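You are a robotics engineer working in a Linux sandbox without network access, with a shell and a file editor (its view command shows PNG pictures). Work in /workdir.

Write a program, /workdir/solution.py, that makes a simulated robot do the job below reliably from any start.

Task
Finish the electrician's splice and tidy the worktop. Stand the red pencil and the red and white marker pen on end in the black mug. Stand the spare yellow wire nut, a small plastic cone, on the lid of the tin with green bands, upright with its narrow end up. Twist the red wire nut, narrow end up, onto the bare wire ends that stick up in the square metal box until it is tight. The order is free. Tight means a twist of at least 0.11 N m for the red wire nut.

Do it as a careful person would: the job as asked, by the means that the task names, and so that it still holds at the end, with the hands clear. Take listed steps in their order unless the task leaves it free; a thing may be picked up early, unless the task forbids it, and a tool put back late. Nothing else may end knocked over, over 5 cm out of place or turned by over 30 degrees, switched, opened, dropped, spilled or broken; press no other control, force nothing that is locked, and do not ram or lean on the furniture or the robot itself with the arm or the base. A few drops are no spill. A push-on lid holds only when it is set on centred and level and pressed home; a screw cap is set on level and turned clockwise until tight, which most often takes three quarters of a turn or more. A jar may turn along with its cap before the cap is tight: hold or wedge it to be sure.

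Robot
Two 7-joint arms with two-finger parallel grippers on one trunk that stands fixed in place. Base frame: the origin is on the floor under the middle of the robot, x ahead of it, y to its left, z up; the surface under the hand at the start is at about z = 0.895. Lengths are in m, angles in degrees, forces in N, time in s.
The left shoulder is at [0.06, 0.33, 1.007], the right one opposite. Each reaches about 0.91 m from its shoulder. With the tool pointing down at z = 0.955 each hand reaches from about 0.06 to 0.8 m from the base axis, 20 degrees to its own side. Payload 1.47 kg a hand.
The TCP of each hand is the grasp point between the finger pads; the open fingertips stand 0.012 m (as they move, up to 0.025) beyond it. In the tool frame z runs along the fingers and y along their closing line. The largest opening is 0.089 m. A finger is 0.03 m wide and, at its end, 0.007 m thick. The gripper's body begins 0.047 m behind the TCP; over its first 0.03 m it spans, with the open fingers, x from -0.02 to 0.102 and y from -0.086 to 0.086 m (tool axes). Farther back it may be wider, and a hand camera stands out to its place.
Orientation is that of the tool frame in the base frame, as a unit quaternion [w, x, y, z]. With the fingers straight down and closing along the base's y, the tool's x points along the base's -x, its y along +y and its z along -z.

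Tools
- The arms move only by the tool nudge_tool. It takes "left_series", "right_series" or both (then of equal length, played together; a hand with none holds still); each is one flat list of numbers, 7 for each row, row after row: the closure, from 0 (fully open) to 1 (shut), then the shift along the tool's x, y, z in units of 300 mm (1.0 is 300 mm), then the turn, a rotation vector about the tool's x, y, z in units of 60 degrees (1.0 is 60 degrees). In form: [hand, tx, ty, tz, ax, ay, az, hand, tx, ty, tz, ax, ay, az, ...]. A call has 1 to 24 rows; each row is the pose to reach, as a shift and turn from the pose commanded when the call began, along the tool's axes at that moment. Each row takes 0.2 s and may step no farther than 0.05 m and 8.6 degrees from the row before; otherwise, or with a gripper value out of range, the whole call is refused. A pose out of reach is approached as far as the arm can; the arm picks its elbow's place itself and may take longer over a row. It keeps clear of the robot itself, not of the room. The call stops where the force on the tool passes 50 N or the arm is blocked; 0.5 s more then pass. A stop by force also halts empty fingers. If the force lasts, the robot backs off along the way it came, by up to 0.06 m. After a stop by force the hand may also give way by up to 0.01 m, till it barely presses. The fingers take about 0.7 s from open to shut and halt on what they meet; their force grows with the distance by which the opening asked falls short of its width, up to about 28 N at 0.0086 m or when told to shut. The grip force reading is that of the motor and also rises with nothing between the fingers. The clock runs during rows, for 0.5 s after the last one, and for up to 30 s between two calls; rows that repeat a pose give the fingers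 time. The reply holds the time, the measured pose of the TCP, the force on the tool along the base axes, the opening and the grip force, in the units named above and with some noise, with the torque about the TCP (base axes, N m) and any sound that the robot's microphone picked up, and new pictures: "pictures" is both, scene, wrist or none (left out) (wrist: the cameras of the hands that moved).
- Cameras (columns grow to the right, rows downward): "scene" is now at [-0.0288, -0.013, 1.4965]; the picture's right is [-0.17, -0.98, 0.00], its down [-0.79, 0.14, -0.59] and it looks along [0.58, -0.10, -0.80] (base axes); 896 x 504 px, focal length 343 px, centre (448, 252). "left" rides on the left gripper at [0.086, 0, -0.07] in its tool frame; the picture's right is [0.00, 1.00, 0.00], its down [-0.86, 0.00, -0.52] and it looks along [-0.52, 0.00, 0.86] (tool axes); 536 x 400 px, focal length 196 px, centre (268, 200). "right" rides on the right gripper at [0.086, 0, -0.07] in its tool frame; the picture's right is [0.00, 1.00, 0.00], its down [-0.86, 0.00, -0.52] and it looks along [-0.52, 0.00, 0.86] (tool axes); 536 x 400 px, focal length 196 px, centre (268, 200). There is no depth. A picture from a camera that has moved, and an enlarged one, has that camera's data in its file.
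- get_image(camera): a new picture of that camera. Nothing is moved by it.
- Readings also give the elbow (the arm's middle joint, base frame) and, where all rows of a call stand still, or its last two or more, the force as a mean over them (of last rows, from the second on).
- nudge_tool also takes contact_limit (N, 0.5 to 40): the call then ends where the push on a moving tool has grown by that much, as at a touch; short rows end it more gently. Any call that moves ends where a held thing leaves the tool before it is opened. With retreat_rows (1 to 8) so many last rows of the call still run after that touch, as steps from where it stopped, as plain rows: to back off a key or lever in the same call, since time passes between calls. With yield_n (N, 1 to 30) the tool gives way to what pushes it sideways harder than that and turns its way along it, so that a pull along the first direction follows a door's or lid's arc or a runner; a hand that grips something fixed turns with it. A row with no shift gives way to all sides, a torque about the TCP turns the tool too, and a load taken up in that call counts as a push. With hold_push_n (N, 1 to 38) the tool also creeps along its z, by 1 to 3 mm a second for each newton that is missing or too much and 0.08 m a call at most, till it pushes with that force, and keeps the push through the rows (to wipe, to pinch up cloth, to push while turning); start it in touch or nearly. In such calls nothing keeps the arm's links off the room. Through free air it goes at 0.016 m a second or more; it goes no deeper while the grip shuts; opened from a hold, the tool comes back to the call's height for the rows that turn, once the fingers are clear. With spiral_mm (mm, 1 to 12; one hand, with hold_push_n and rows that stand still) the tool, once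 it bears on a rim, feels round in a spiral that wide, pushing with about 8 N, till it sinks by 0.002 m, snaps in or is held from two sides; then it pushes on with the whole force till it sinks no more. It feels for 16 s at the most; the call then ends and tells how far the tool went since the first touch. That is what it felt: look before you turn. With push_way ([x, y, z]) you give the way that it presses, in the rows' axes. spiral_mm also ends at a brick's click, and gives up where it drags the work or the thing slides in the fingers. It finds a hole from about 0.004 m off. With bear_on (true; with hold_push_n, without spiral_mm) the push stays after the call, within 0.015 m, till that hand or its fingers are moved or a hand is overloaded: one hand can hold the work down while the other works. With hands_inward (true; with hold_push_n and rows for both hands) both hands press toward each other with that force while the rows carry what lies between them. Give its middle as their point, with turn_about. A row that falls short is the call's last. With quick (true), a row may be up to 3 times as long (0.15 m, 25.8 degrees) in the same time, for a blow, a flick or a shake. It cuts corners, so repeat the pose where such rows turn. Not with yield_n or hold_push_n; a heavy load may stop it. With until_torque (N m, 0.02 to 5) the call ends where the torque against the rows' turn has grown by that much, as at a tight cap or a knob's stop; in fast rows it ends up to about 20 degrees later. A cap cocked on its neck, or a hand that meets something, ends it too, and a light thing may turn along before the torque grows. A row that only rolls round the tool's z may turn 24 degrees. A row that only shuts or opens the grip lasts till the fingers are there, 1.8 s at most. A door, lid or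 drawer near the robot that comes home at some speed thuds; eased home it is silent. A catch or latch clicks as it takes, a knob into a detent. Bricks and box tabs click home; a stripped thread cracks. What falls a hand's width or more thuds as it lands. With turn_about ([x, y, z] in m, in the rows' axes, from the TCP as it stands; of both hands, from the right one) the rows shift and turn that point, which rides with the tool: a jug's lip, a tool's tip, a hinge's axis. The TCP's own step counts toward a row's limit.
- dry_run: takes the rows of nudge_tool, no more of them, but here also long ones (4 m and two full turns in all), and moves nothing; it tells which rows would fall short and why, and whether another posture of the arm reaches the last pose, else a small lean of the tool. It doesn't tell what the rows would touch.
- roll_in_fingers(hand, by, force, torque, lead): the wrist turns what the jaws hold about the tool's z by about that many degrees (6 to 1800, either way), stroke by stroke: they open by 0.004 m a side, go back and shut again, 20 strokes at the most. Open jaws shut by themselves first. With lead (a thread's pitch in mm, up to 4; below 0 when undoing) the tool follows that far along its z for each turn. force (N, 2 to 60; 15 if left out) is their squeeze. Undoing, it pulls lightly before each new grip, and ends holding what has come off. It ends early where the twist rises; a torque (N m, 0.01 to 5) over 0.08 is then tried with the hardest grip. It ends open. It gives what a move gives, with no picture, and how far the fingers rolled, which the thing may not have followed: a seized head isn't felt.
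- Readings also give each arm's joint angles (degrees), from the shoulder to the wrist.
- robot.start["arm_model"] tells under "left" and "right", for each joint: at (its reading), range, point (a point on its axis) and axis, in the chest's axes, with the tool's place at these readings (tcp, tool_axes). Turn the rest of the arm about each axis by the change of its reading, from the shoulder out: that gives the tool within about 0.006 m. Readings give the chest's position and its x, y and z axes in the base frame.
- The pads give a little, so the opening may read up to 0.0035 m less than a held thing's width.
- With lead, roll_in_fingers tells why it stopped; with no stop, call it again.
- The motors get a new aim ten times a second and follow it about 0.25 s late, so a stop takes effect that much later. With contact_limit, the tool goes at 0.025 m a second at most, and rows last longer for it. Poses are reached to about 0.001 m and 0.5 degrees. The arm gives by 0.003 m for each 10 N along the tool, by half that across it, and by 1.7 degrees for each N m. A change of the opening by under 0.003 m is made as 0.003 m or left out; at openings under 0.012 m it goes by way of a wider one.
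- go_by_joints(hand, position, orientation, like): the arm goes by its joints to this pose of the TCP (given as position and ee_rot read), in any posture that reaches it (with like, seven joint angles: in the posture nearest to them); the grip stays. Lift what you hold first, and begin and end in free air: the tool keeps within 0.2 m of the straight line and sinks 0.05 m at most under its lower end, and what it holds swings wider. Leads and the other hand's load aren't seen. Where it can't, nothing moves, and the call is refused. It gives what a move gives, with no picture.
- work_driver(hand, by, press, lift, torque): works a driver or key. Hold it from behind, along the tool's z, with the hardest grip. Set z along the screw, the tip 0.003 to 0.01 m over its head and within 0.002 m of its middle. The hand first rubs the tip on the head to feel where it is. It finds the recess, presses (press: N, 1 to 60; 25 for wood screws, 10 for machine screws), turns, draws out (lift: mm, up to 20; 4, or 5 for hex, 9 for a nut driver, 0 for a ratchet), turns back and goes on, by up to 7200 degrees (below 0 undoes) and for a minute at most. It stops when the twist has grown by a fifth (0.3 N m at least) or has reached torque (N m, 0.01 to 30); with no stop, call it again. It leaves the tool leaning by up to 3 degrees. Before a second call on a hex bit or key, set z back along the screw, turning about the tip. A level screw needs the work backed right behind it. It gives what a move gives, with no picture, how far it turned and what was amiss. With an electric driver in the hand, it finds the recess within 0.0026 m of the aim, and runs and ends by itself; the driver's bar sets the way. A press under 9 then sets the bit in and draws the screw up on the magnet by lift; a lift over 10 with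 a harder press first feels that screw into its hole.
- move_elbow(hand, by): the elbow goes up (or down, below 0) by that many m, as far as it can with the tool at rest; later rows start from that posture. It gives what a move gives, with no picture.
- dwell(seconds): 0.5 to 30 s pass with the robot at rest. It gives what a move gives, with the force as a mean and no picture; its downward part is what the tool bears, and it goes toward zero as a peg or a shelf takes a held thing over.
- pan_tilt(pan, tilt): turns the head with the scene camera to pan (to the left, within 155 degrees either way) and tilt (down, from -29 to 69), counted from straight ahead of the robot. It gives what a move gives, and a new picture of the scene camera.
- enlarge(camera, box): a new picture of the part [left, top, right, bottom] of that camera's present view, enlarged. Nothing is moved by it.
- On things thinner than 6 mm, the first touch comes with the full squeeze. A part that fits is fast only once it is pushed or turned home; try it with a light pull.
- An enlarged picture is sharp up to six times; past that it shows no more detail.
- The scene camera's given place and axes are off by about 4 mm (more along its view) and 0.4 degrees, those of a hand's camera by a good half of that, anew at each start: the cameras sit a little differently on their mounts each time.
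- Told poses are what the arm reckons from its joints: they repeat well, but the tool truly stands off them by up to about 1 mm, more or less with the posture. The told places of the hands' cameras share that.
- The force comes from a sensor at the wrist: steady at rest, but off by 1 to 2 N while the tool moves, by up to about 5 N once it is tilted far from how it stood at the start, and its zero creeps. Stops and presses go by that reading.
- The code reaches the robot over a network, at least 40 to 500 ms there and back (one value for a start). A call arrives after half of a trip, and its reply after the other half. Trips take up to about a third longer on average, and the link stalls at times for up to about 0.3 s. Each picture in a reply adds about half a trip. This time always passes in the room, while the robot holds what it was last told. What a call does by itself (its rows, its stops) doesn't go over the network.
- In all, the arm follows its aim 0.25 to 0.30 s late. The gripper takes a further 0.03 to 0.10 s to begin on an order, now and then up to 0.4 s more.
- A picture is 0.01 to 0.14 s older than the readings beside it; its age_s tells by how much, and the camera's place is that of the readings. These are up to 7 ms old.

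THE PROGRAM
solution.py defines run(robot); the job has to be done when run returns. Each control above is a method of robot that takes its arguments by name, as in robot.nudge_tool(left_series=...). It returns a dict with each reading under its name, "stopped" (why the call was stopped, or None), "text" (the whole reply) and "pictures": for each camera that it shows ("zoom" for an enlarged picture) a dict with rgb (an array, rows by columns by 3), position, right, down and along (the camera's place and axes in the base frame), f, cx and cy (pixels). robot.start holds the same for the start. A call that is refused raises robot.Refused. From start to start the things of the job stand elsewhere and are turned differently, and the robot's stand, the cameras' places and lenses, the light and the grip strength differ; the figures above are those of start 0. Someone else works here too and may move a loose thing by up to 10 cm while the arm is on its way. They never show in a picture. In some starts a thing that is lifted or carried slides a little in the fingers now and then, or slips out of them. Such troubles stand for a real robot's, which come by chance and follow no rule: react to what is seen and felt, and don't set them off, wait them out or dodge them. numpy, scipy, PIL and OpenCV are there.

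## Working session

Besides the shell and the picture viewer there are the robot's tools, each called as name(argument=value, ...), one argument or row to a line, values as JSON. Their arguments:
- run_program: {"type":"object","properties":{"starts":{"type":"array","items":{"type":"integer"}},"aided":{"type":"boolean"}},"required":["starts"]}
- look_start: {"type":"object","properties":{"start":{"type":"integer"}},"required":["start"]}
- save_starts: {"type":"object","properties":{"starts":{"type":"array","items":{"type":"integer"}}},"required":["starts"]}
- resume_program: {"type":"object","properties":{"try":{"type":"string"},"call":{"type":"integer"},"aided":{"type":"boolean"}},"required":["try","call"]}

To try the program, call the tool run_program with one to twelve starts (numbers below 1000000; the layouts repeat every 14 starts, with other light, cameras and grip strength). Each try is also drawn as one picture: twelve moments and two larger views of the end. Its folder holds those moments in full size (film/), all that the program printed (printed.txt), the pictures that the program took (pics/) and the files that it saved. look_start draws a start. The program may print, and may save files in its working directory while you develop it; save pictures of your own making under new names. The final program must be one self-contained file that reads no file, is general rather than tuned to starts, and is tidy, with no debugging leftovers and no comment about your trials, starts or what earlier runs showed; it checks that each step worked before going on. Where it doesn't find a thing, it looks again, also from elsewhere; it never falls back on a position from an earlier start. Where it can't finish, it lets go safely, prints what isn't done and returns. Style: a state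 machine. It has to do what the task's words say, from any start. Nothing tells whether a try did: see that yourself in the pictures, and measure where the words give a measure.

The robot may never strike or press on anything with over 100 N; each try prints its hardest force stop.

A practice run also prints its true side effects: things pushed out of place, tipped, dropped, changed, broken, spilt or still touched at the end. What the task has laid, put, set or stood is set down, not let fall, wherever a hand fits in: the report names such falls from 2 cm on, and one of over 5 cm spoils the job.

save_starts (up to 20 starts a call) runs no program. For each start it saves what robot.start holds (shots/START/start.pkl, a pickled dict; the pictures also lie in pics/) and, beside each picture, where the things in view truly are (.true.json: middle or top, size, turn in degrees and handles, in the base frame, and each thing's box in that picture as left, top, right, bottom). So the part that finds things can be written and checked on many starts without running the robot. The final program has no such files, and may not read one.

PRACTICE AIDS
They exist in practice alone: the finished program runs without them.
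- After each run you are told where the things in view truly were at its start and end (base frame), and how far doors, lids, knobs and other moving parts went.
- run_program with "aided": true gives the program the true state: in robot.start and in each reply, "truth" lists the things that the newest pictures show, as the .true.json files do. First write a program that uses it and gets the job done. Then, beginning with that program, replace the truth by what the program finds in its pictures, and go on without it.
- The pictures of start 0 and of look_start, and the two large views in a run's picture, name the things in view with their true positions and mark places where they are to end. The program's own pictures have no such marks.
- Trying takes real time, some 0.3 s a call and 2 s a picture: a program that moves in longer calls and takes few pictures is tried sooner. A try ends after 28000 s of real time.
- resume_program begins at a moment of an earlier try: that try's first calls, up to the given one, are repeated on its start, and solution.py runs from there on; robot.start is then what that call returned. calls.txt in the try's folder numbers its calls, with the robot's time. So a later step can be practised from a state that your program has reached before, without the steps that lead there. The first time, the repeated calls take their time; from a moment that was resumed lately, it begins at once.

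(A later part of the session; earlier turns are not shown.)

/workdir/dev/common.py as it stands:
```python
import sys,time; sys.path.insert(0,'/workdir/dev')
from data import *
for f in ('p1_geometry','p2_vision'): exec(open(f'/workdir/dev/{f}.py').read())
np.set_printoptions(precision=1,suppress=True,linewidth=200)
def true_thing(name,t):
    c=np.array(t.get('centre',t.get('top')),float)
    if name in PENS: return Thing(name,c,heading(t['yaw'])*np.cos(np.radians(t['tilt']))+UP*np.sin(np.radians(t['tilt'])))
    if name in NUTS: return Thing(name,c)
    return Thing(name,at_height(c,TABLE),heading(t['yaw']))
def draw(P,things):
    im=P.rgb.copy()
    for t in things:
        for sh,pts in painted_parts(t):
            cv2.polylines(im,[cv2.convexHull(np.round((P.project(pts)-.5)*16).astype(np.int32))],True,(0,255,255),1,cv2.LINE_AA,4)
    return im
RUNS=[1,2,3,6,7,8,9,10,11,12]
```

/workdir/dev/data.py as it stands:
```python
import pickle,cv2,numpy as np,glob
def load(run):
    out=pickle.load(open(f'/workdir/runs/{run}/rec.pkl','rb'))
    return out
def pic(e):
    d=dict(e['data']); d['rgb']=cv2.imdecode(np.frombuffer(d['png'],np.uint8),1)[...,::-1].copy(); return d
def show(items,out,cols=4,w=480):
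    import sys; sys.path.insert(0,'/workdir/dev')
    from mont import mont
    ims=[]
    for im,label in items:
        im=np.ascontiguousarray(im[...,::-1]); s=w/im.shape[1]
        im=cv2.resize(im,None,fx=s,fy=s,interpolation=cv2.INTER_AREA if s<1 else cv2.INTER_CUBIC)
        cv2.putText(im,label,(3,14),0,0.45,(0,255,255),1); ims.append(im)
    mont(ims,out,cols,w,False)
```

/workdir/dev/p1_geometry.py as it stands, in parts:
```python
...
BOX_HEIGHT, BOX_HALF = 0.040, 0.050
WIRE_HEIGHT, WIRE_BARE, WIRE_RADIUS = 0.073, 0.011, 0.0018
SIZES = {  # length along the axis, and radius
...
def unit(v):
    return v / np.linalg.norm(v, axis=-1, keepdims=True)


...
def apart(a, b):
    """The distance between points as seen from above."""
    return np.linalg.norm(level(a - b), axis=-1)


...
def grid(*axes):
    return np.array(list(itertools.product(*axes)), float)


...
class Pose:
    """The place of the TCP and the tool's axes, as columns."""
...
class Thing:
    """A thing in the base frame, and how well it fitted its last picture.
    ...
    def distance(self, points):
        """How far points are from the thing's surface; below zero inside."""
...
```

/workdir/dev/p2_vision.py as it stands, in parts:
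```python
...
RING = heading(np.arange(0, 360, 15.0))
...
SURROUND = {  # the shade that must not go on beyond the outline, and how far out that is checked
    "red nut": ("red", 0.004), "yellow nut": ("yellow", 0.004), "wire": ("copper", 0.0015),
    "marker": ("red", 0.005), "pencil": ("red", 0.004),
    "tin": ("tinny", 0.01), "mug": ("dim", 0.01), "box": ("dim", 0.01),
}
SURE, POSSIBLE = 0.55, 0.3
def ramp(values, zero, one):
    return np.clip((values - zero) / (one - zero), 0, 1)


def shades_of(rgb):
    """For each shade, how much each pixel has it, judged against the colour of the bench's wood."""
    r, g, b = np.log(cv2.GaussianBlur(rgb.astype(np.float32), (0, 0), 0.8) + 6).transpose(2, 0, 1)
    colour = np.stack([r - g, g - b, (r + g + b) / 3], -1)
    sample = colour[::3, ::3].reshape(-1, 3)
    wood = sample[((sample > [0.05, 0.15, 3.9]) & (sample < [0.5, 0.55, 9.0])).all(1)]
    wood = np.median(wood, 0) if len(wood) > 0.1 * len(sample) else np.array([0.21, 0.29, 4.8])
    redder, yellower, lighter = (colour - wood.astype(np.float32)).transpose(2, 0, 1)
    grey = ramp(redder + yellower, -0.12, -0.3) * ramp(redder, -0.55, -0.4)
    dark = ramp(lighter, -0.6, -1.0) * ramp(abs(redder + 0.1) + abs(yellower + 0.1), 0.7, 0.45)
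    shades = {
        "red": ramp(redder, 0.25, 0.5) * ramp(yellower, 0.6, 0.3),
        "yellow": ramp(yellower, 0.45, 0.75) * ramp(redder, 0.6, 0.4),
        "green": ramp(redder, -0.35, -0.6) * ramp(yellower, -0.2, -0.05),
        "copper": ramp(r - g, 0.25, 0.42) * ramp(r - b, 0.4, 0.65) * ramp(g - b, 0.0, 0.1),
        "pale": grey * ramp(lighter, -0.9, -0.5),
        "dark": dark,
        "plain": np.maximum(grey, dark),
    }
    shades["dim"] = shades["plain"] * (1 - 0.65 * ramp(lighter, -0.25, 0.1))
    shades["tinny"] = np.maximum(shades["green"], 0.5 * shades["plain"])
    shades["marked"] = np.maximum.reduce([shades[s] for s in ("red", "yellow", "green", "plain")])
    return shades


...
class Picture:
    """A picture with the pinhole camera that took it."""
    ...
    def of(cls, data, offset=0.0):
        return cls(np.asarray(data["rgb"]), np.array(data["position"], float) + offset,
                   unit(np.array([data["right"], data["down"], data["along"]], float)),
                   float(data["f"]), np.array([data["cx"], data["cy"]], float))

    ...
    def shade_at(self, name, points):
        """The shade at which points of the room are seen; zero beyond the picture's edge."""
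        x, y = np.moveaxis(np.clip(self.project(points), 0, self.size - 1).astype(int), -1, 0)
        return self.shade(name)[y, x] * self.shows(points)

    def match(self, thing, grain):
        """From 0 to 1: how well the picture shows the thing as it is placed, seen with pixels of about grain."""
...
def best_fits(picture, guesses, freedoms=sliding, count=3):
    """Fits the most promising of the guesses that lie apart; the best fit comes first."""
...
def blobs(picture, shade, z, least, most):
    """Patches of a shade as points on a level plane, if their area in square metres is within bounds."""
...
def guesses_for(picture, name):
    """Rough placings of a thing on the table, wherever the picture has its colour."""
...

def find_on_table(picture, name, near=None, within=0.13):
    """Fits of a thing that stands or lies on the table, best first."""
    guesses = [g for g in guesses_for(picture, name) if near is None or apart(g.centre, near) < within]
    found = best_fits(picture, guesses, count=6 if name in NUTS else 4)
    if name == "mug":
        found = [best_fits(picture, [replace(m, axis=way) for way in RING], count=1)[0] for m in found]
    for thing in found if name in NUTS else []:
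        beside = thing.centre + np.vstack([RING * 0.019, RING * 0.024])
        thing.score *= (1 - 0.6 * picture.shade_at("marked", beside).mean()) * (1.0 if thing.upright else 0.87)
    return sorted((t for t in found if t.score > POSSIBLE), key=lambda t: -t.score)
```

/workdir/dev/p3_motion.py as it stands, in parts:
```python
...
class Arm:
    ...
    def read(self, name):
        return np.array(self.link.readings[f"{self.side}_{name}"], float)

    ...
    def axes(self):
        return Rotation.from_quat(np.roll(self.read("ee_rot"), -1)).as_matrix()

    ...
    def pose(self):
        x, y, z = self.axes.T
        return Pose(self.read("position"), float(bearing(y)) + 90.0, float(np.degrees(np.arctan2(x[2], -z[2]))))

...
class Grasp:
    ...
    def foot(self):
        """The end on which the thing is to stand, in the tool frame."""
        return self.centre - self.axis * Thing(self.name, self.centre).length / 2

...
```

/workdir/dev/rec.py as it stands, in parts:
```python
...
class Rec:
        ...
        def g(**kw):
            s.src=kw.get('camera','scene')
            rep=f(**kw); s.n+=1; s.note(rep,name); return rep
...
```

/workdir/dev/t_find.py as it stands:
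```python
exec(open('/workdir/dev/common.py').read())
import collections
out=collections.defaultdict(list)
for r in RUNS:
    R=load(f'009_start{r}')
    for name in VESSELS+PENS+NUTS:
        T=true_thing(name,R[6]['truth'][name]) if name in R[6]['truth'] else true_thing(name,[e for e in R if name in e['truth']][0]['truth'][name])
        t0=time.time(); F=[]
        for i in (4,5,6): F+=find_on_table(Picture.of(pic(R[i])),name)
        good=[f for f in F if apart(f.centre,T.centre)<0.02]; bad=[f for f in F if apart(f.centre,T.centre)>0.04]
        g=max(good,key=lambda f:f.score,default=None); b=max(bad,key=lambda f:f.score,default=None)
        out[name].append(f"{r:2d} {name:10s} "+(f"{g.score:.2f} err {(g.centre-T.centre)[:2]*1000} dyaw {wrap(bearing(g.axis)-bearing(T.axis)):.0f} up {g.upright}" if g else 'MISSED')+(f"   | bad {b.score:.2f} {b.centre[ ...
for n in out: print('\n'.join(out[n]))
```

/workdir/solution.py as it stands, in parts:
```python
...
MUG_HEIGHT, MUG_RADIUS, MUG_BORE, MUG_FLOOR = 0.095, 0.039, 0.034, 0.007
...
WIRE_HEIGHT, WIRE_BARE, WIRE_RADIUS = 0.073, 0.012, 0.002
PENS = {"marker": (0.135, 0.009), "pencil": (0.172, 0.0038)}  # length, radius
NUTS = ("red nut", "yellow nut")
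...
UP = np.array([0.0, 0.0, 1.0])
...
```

View /workdir/v/a.png

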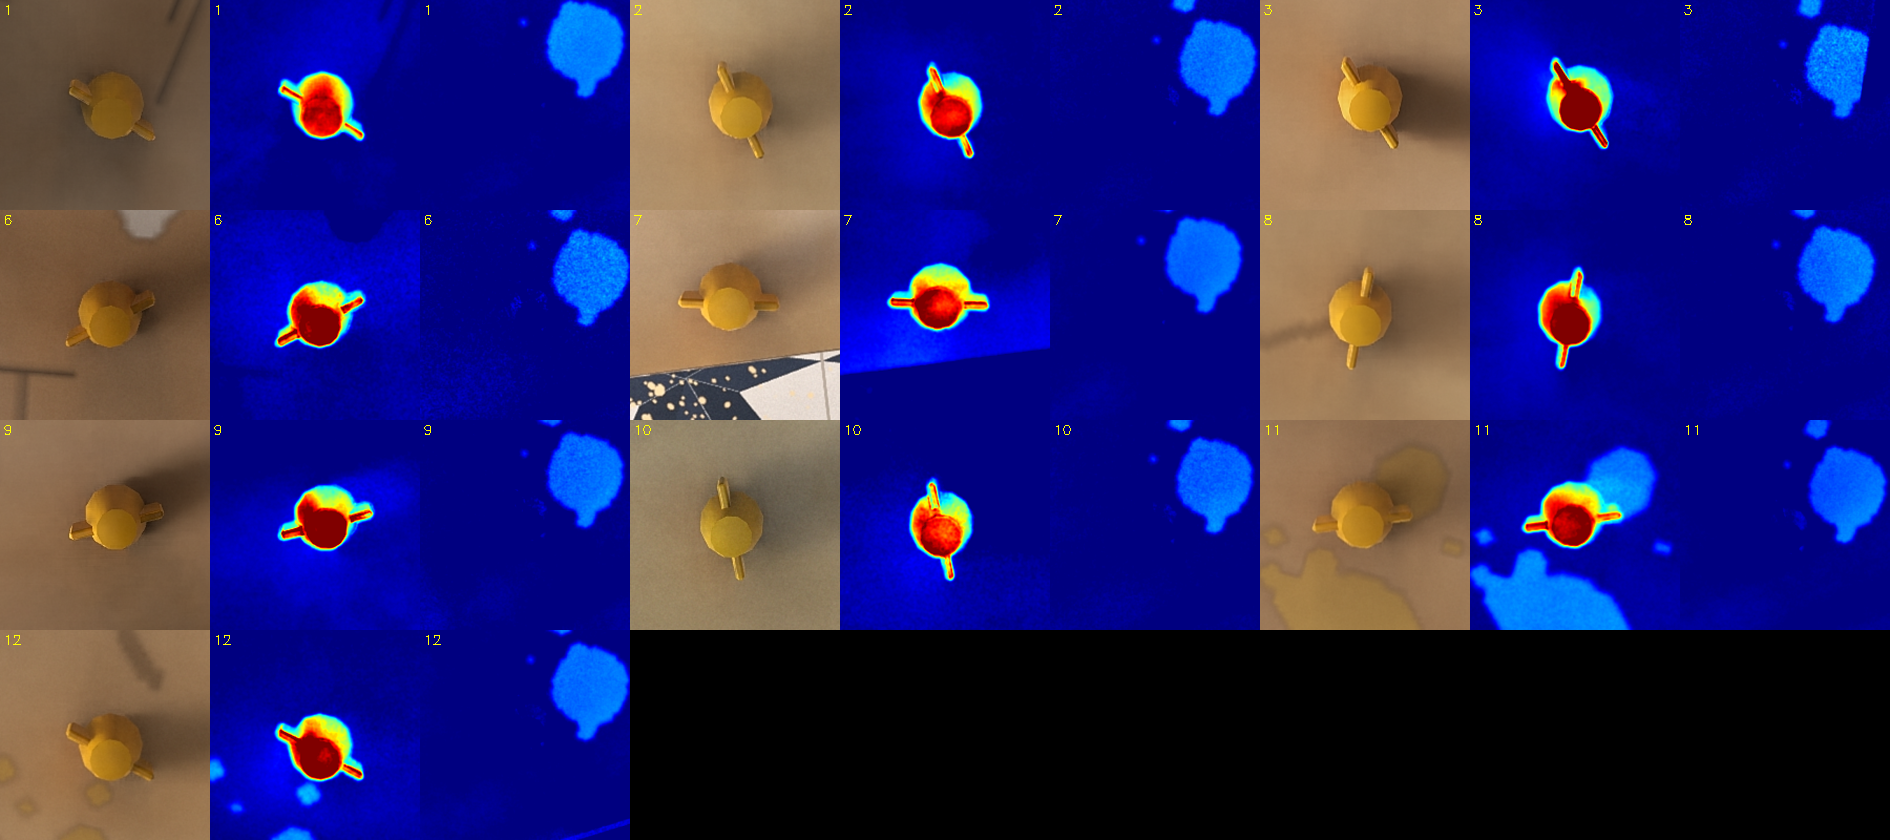

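```bash
cd /workdir; python3 - <<'EOF'
p='/workdir/dev/p2_vision.py'; s=open(p).read()
s=s.replace('ramp(yellower, 0.45, 0.75)','ramp(yellower, 0.33, 0.55)')
i=s.index('def find_on_table')
s=s[:i]+'''def hidden(eye, points, things):
    """The share of the points that the things hide from an eye."""
    points = np.atleast_2d(points)
    rays = points + unit(eye - points) * np.arange(0.0, 0.2, 0.004)[:, None, None]
    return float(np.mean(np.any([(t.distance(rays) < 0).any(0) for t in things] + [[False] * len(points)], 0)))


def find_on_table(picture, name, others=(), near=None, within=0.13):
    """Fits of a thing that stands or lies on the table and is no part of the others, best first."""
    others = [t for t in others if t.name != name]

    def free(thing):
        middle = thing.centre + UP * (0.03 if name in VESSELS else 0.0)
        return not hidden(picture.position, middle, [t for t in others if t.name in VESSELS]) and all(
            t.distance(middle) > 0.003 for t in others if name in NUTS)

    guesses = [g for g in guesses_for(picture, name) if near is None or apart(g.centre, near) < within]
    found = [t for t in best_fits(picture, guesses, count=6 if near is None else 4) if t.score > POSSIBLE and free(t)]
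    if name == "mug":
        found = [best_fits(picture, [replace(m, axis=way) for way in RING], count=1)[0] for m in found]
    for thing in found:
        if name == "box":
            tip = thing.top + grid(*[np.arange(-0.006, 0.007, 0.001)] * 2, [-0.004])
            thing.score *= 0.7 + 0.3 * max(picture.shade_at(shade, tip).max() for shade in ("copper", "red"))
        if name in NUTS:
            beside = picture.shade_at("marked", thing.centre + np.vstack([RING * 0.019, RING * 0.024])).mean()
            thing.score *= (1 - 0.3 * beside) * (1.0 if thing.upright else 0.87)
    return sorted(found, key=lambda t: -t.score)


def find_upright(picture, name, foot, within):
    """The best fit of a wire end or nut that stands at the height of a point and near it, or None."""
    z, area = foot[2] + SIZES[name][0] / 2, 2 * SIZES[name][0] * SIZES[name][1]
    guesses = [Thing(name, points.mean(0)) for points in blobs(picture, SURROUND[name][0], z, area / 8, area * 4)]
    found = best_fits(picture, [g for g in guesses if apart(g.centre, foot) < within])
    return found[0] if found and found[0].score > POSSIBLE else None


def find_in_mug(picture, name, mug):
    """The best fit of a pen that stands in the mug, or None."""
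    length, radius = SIZES[name]
    floor, room = mug.centre + UP * (MUG_FLOOR + radius / 2), MUG_BORE - radius
    guesses = []
    for low, high in itertools.product(np.vstack([RING[::2] * room, np.zeros(3)]), np.vstack([RING * room, np.zeros(3)])):
        axis = unit(mug.top + high - floor - low)
        guesses += [Thing(name, floor + low + axis * length / 2, axis * sign) for sign in (1, -1)]

    def leaning(pen):
        return [freedom for way in RING[:12:6] for freedom in ((way, 0 * way), (0 * way, way), (way, way))]

    best = best_fits(picture, guesses, leaning, count=2)[0]
    return best if best.score > POSSIBLE and mug_holds(mug, best) else None


def mug_holds(mug, pen):
    return pen.upright and apart(pen.centre, mug.centre) < MUG_RADIUS


def find_in_hand(picture, expected, pose):
    """The fit of a held thing, which may have slid or swung between the pads."""
    def between_pads(thing):
        aside = np.cross(thing.axis, pose.axes[:, 1])
        return [(thing.axis, thing.axis), (aside, aside), (aside, -aside), (pose.axes[:, 1],) * 2]

    return best_fits(picture, [expected], between_pads)[0]
'''
open(p,'w').write(s)
p='/workdir/dev/t_find.py'; s=open(p).read()
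s=s.replace("    for name in VESSELS+PENS+NUTS:\n","    known=[]\n    for name in VESSELS+PENS+NUTS:\n").replace("find_on_table(Picture.of(pic(R[i])),name)","find_on_table(Picture.of(pic(R[i])),name,known)").replace("        good=","        known+=[max(F,key=lambda f:f.score)]\n        good=")
open(p,'w').write(s)
EOF
cat > dev/t_misc.py <<'EOF'
exec(open('/workdir/dev/common.py').read())
def pose_of(e,side):
    return Pose(np.array(e['read'][side+'_position']),Rotation.from_quat(np.roll(e['read'][side+'_ee_rot'],-1)).as_matrix())
items=[]
for r in RUNS:
    R=load(f'009_start{r}'); W=[]; line=f'{r:2d} '
    for e in R:
        tag=e['tag']; 
        if e['cam']!='zoom': continue
        P=Picture.of(pic(e))
        if tag=='wire':
            B=true_thing('box',e['truth']['box']); w=find_upright(P,'wire',B.top-UP*WIRE_BARE,0.03); W.append(w); line+=f" wire {w.score:.2f} {(w.centre-B.centre)[:2]*1000}"
            if len(W)==2: line+=f" mean {((W[0].centre+W[1].centre)/2-B.centre)[:2]*1000}"
            if len(W)==1 and r in(1,2,3,6,7): items.append((draw(P,[w])[100:300,134:402],f'{r}'))
        if tag=='on wire':
            B=true_thing('box',e['truth']['box']); w=find_upright(P,'red nut',B.centre+UP*0.062,0.03); line+=f" | onwire {w.score:.2f} {(w.centre-B.centre)[:2]*1000}"
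        if tag=='on tin':
            B=true_thing('tin',e['truth']['tin']); w=find_upright(P,'yellow nut',B.top,0.05); line+=f" | ontin {w.score:.2f} {(w.centre-B.centre)[:2]*1000}"
    print(line)
for name in NUTS+PENS:
  for r in RUNS:
    R=load(f'009_start{r}'); line=f'{r:2d} {name}'; ref=None
    for e in R:
        if e['cam']=='zoom' and e['tag'] in ('shut '+name,'lifted '+name,'held '+name):
            P=Picture.of(pic(e)); pose=pose_of(e,e['src']); T=true_thing(name,e['truth'][name])
            f=find_in_hand(P,T,pose); d=(f.centre-T.centre)@pose.axes*1000
            line+=f" | {e['tag'][:4]} {P.match(T,.0004):.2f}>{f.score:.2f} {d} ang {np.degrees(np.cross(T.axis,f.axis)@pose.axes[:,1]):.0f}"
            if r in(1,2,3,6,7) and e['tag'].startswith('lifted') and name!='pencil': items.append((draw(P,[f]),f'{r}'))
    print(line)
show(items,'v/a.png',5,380)
EOF
python3 dev/t_find.py | grep -E "box|nut"; python3 dev/t_misc.py
```

```text
 1 box        0.77 err [ 0.2 -1.5] dyaw -87 up False   | bad 0.40 [78.7 26.6]  1.1s
 2 box        0.61 err [-14.1  -3.3] dyaw 90 up False   | bad 0.41 [77.2 26.5]  1.1s
 3 box        0.52 err [-2. -3.] dyaw -180 up False   | bad 0.45 [77.7 26.5]  1.2s
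 6 box        0.68 err [3.8 9.1] dyaw -89 up False   | bad 0.40 [78.7 32.4]  1.2s
 7 box        0.78 err [ 0.  -6.1] dyaw 90 up False   | bad 0.29 [42.7 19.2]  1.3s
 8 box        0.72 err [-3.2 -8.9] dyaw -88 up False   | bad 0.31 [82.1 24.8]  1.4s
 9 box        0.65 err [-2.9  2.7] dyaw -179 up False   | bad 0.43 [78.2 27. ]  1.1s
10 box        0.61 err [ 2.5 -1. ] dyaw 94 up False   | bad 0.38 [ 78.  -11.1]  1.2s
11 box        0.77 err [-8.3  2.9] dyaw -178 up False   | bad 0.42 [72.4 31.7]  1.3s
12 box        0.68 err [ 5.4 -0.2] dyaw 179 up False   | bad 0.39 [78.7 31.8]  1.2s
 1 red nut    0.92 err [ 0.1 -3.2] dyaw 0 up True  0.3s
 2 red nut    0.89 err [-9.6  0.9] dyaw 0 up True  0.4s
 3 red nut    0.90 err [-5.7 -2.4] dyaw 0 up True   | bad 0.30 [57.2  2.1]  0.3s
 6 red nut    0.90 err [1.  9.1] dyaw 0 up True   | bad 0.41 [ 59.2 -16.6]  0.4s
 7 red nut    0.89 err [ 0.5 -4.2] dyaw 0 up True   | bad 0.40 [ 52.  -10.6]  0.5s
 8 red nut    0.90 err [-2.  -8.4] dyaw 0 up True  0.3s
 9 red nut    0.92 err [-1.5  2. ] dyaw 0 up True  0.3s
10 red nut    0.89 err [ 0.5 -1.2] dyaw 0 up True  0.4s
11 red nut    0.90 err [-6.6  2.4] dyaw 0 up True   | bad 0.43 [38.1  5.7]  0.3s
12 red nut    0.92 err [5.8 0.6] dyaw 0 up True   | bad 0.50 [ 82.8 -30.5]  0.4s
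 1 yellow nut 0.74 err [ 1.9 -5. ] dyaw 0 up True   | bad 0.52 [ 71.3 -28.9]  0.3s
 2 yellow nut 0.78 err [-7.6  2.1] dyaw 0 up True   | bad 0.45 [ 69.4 -28.4]  0.3s
 3 yellow nut 0.74 err [-2.6 -2.9] dyaw 0 up True   | bad 0.49 [ 70.3 -28.8]  0.3s
 6 yellow nut 0.84 err [-0.3 10.9] dyaw 0 up True   | bad 0.44 [ 72.1 -22.7]  0.3s
 7 yellow nut 0.80 err [ 1.1 -1.2] dyaw 0 up True   | bad 0.32 [ 39.  -19.3]  0.5s
 8 yellow nut 0.90 err [-1.  -8.1] dyaw 0 up True   | bad 0.44 [ 77.6 -29.8]  0.4s
 9 yellow nut 0.56 err [1.6 4.1] dyaw 0 up True   | bad 0.42 [ 70.6 -28.4]  0.3s
10 yellow nut 0.86 err [3.3 2.1] dyaw 0 up True   | bad 0.44 [ 70.7 -28.3]  0.3s
11 yellow nut 0.83 err [-6.5  8.3] dyaw 0 up True   | bad 0.49 [ 64.9 -22.6]  0.3s
12 yellow nut 0.75 err [ 6.  -1.9] dyaw 0 up True   | bad 0.43 [ 71.7 -23.3]  0.3s
 1  wire 0.75 [-2.6 -3.1] wire 0.77 [0.6 4.7] mean [-1.   0.8] | onwire 0.95 [1.2 3.5] | ontin 0.80 [0.1 0.3]
 2  wire 0.67 [-0.3  0.8] wire 0.69 [ 2.4 -0.9] mean [ 1.  -0.1] | onwire 0.79 [ 3.1 -1.1] | ontin 0.76 [ 1.2 -0.7]
 3  wire 0.71 [ 0.9 -0.6] wire 0.75 [-0.6 -0.3] mean [ 0.2 -0.5] | onwire 0.91 [-1.1 -0.4] | ontin 0.81 [ 1.  -1.2]
 6  wire 0.65 [ 1.5 -2.9] wire 0.68 [1.4 1.4] mean [ 1.5 -0.7] | onwire 0.87 [0.1 1.6] | ontin 0.81 [ 0.6 -1.5]
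 7  wire 0.67 [ 1.  -2.6] wire 0.70 [-1.7  3.4] mean [-0.4  0.4] | onwire 0.78 [-2.3  3.6] | ontin 0.77 [1.4 2.8]
 8  wire 0.67 [ 1.8 -1.9] wire 0.65 [-1.   1.1] mean [ 0.4 -0.4] | onwire 0.89 [-1.7  2.2] | ontin 0.82 [0.6 0. ]
 9  wire 0.66 [-2.6 -1.7] wire 0.67 [1.5 4.2] mean [-0.6  1.3] | onwire 0.78 [1.7 3.5] | ontin 0.74 [2.6 2.9]
10  wire 0.64 [-1.9  1.4] wire 0.69 [-0.5 -1.3] mean [-1.2  0.1] | onwire 0.79 [-0.3 -0.6] | ontin 0.89 [-3.2  1.1]
11  wire 0.79 [1.2 0.5] wire 0.84 [ 0.5 -3.2] mean [ 0.8 -1.4] | onwire 0.96 [ 0.6 -3.2] | ontin 0.76 [ 1.4 -0.1]
12  wire 0.68 [-2.1 -2.6] wire 0.70 [-0.5  3.6] mean [-1.3  0.5] | onwire 0.94 [-0.4  3.1] | ontin 0.75 [-6.9  0.3]
 1 red nut | shut 0.63>0.82 [-1.1  0.4  6.6] ang -3 | lift 0.69>0.84 [-0.2 -0.   4.8] ang -5 | held 0.67>0.86 [-0.2 -0.   5.6] ang -5
 2 red nut | shut 0.65>0.81 [-2.7  2.   6. ] ang -12 | lift 0.61>0.85 [-4.6  2.   8.6] ang -12 | held 0.61>0.91 [ 0.1  2.6 -0.6] ang -5
 3 red nut | shut 0.79>0.90 [ 0.8 -0.8  1.3] ang -9 | lift 0.77>0.90 [-3.3 -1.   5.3] ang -5 | held 0.67>0.85 [ 1.6 -0.8  1.9] ang -17
 6 red nut | shut 0.59>0.76 [ 4.1 -1.   1.4] ang -13 | lift 0.66>0.83 [-0.7 -0.4  5.8] ang -10 | held 0.64>0.70 [-1.1 -0.8  2.3] ang 7
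 7 red nut | shut 0.57>0.83 [ 0.4 -2.   5.3] ang -17 | lift 0.61>0.84 [-0.8 -1.7  6.2] ang -16 | held 0.50>0.88 [-0.6 -3.1  5.8] ang -11
 8 red nut | shut 0.61>0.74 [-0.7 -0.8  5.6] ang -8 | lift 0.61>0.82 [ 0.5 -2.   3. ] ang -14 | held 0.57>0.85 [-4.  -2.2  7.3] ang -9
 9 red nut | shut 0.54>0.75 [-0.7  1.6  7.9] ang -16 | lift 0.56>0.80 [-0.4  0.6  8.1] ang -18 | held 0.50>0.84 [ 5.1 -0.4  4.1] ang -19
10 red nut | shut 0.64>0.77 [-0.1  2.2 -2.9] ang -7 | lift 0.69>0.81 [-3.6  1.   1.2] ang -3 | held 0.74>0.88 [-3.8  0.   5.6] ang -14
11 red nut | shut 0.15>0.57 [-36.    2.   25.2] ang -45 | lift 0.68>0.84 [ 3.   1.8 -2.8] ang -18 | held 0.68>0.86 [-3.4  1.8  1.4] ang -11
12 red nut | shut 0.67>0.90 [1.8 1.2 2.6] ang -2 | lift 0.62>0.92 [3.7 1.4 1.5] ang -7 | held 0.59>0.80 [-0.7 -0.6  6.2] ang -10
 1 yellow nut | shut 0.70>0.84 [-2.2 -0.8  3.4] ang -22 | lift 0.74>0.86 [-2.1 -0.4  3.4] ang -23
 2 yellow nut | shut 0.76>0.81 [-3.1  0.2  3.1] ang -10 | lift 0.76>0.87 [-1.7  1.   1.7] ang -13
 3 yellow nut | shut 0.59>0.80 [2.9 0.8 3.1] ang -19 | lift 0.51>0.78 [-3.   1.2 10.1] ang -14
 6 yellow nut | shut 0.67>0.82 [-0.7  2.   2.1] ang -7 | lift 0.67>0.86 [0.1 1.6 2.9] ang -11
 7 yellow nut | shut 0.54>0.78 [ 1.  -2.4  2.7] ang -14 | lift 0.54>0.79 [-4.7 -2.8  9. ] ang -11
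 8 yellow nut | shut 0.70>0.84 [-4.4  0.4  7.8] ang -15 | lift 0.72>0.87 [-4.9 -0.2  8.7] ang -15
 9 yellow nut | shut 0.65>0.82 [-0.3  1.4  4.2] ang -12 | lift 0.67>0.83 [-0.7  1.2  4.6] ang -13
10 yellow nut | shut 0.74>0.84 [ 0.1 -0.6  0.2] ang -22 | lift 0.76>0.83 [-6.  -0.6  5.8] ang -14
11 yellow nut | shut 0.63>0.76 [-0.4  1.   7.1] ang -13 | lift 0.65>0.85 [2.5 0.6 4.2] ang -18
12 yellow nut | shut 0.64>0.85 [-3.7 -1.2  0.2] ang -20 | lift 0.68>0.82 [-9.9 -0.6  6.3] ang -12
 1 marker | shut 0.57>0.67 [13.8 -2.1 -5.9] ang 8 | lift 0.61>0.67 [11.1 -1.2 -4.5] ang 7
 2 marker | shut 0.68>0.86 [-1.3  3.   2.7] ang 3 | lift 0.70>0.89 [-1.1  3.   1.8] ang 3
 3 marker | shut 0.71>0.83 [-2.2  1.  15. ] ang 1 | lift 0.74>0.84 [-2.3  1.  11.9] ang 1
 6 marker | shut 0.79>0.88 [-1.4  1.   1.7] ang 8 | lift 0.84>0.88 [1.8 1.  3.8] ang -1
 7 marker | shut 0.53>0.77 [ 0.9 -4.   3.5] ang -2 | lift 0.49>0.77 [-0.3 -5.   4.3] ang -2
 8 marker | shut 0.66>0.76 [-1.1 -2.   2.8] ang -1 | lift 0.58>0.78 [-0.6 -3.   4. ] ang -2
 9 marker | shut 0.75>0.83 [-0.8 -1.   4.9] ang -1 | lift 0.69>0.84 [-0.4 -2.   5. ] ang -5
10 marker
11 marker | shut 0.85>0.90 [0. 1. 0.] ang 2 | lift 0.79>0.88 [0.2 2.  2.2] ang 2
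12 marker | shut 0.79>0.81 [-0.7 -0.   1.9] ang 2 | lift 0.78>0.82 [ 0.1 -1.   2.2] ang -1
 1 pencil
 2 pencil | shut 0.17>0.34 [-36.4  -0.5  -4.5] ang -9 | lift 0.27>0.52 [-30.1   0.1  -0. ] ang -6
 3 pencil | shut 0.72>0.78 [-2.4  0.3  5.2] ang -0 | lift 0.63>0.75 [-1.3 -1.   7.1] ang -6
 6 pencil
 7 pencil
 8 pencil
 9 pencil
10 pencil
11 pencil
12 pencil
```

View /workdir/v/a.png

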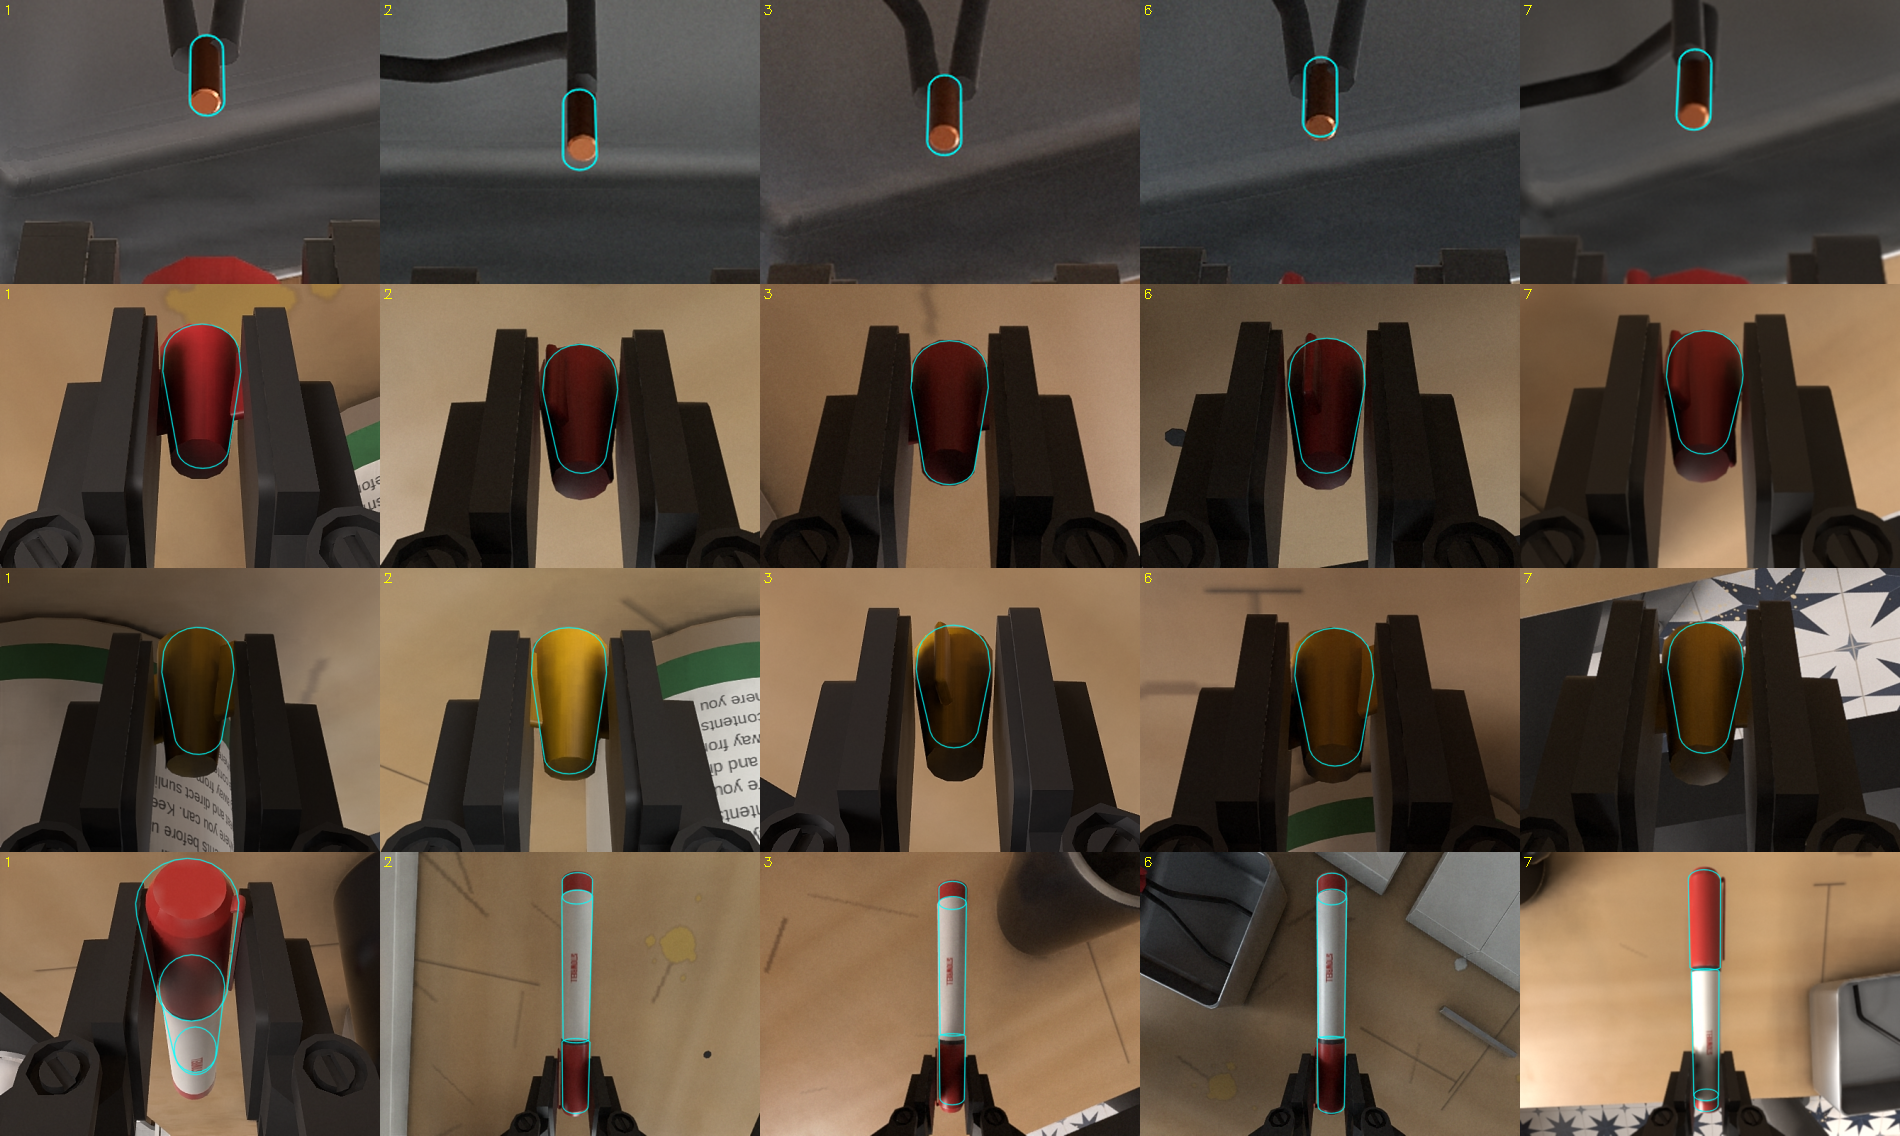

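```bash
cd /workdir; sed -i 's/WIRE_HEIGHT, WIRE_BARE, WIRE_RADIUS = 0.073, 0.011, 0.0018/WIRE_HEIGHT, WIRE_BARE, WIRE_RADIUS = 0.073, 0.010, 0.0015/' dev/p1_geometry.py
cat > dev/t_mug.py <<'EOF'
exec(open('/workdir/dev/common.py').read())
items=[]
for r in RUNS:
    R=load(f'009_start{r}'); seen=set(); after=False
    for e in R:
        tag=e['tag']
        if e['cam']!='zoom': continue
        if tag.startswith('over mug') and tag not in seen:
            seen.add(tag); after=True; P=Picture.of(pic(e)); M=true_thing('mug',e['truth']['mug']); F=find_on_table(P,'mug',near=M.centre)
            print(r,tag,[(round(f.score,2),(f.centre-M.centre)[:2]*1000) for f in F[:2]]); items.append((draw(P,F[:1]),f'{r} {tag}'))
        if after and tag in('look mug','end mug'):
            P=Picture.of(pic(e)); M=true_thing('mug',e['truth']['mug']); F=find_on_table(P,'mug',near=M.centre); D=[F[0]]
            for n in PENS:
                t0=time.time(); p=find_in_mug(P,n,F[0]); T=e['truth'][n]
                print(r,tag,n,p and (round(p.score,2),(p.centre-T['centre'])*1000,p.axis),T['centre'],T['tilt'],round(time.time()-t0,1)); D+=[p] if p else []
            items.append((draw(P,D),f'{r} {tag}'))
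show(items,'v/a.png',4,480)
EOF
python3 dev/t_mug.py
```

```text
1 over mug marker [(0.76, array([ 0.6, -1.6])), (0.76, array([ 0.4, -1.6]))]
1 look mug marker (0.83, array([ 0.3, -0.1,  4. ]), array([0., 0., 1.])) [0.605, 0.33, 0.97] 90 0.2
1 look mug pencil (0.97, array([146.5, 561. ,  90.9]), array([-0., -0., -1.])) [0.487, -0.233, 0.899] 0 0.2
2 over mug marker [(0.72, array([-8.8, -1.3])), (0.72, array([-9. , -1.6]))]
2 look mug marker (0.74, array([-6. , -1.9,  4. ]), array([0.1, 0. , 1. ])) [0.466, 0.412, 0.97] 90 0.2
2 look mug pencil (0.97, array([-101.5,  470.5,   90.5]), array([-0.1, -0. , -1. ])) [0.594, -0.062, 0.899] 0 0.2
3 over mug marker [(0.71, array([-8.4, -2.8])), (0.71, array([-7.1, -2.9]))]
3 look mug marker (0.82, array([-11.1,   0.9,   1.2]), array([0.2, 0. , 1. ])) [0.59, 0.303, 0.97] 91 0.3
3 look mug pencil (0.97, array([ 85.5, 281.7,  90.9]), array([-0., -0., -1.])) [0.53, 0.032, 0.899] 0 0.2
3 over mug pencil [(0.68, array([-8.1, -2.3])), (0.53, array([-49. , -27.5]))]
3 look mug marker (0.84, array([1.3, 2.1, 3.2]), array([0.2, 0.2, 1. ])) [0.602, 0.323, 0.968] 109 0.3
3 look mug pencil (0.97, array([28. , 19.4, 16.9]), array([-0.,  0., -1.])) [0.588, 0.292, 0.973] 70 0.2
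3 end mug marker (0.66, array([2.9, 4.4, 4.3]), array([-0.2,  0.1,  1. ])) [0.602, 0.323, 0.968] 109 0.3
3 end mug pencil (0.87, array([18.1, -5.3,  2.1]), array([-0.4, -0.5,  0.8])) [0.588, 0.292, 0.973] 70 0.2
9 over mug marker [(0.76, array([-3. ,  0.3])), (0.76, array([-3.7, -0.9]))]
9 look mug marker (0.84, array([-10.8,  -0.8,   4. ]), array([0.2, 0. , 1. ])) [0.505, 0.335, 0.97] 91 0.2
9 look mug pencil (0.97, array([-84.4, 557.7,  90.9]), array([-0., -0., -1.])) [0.618, -0.221, 0.899] 0 0.2
```

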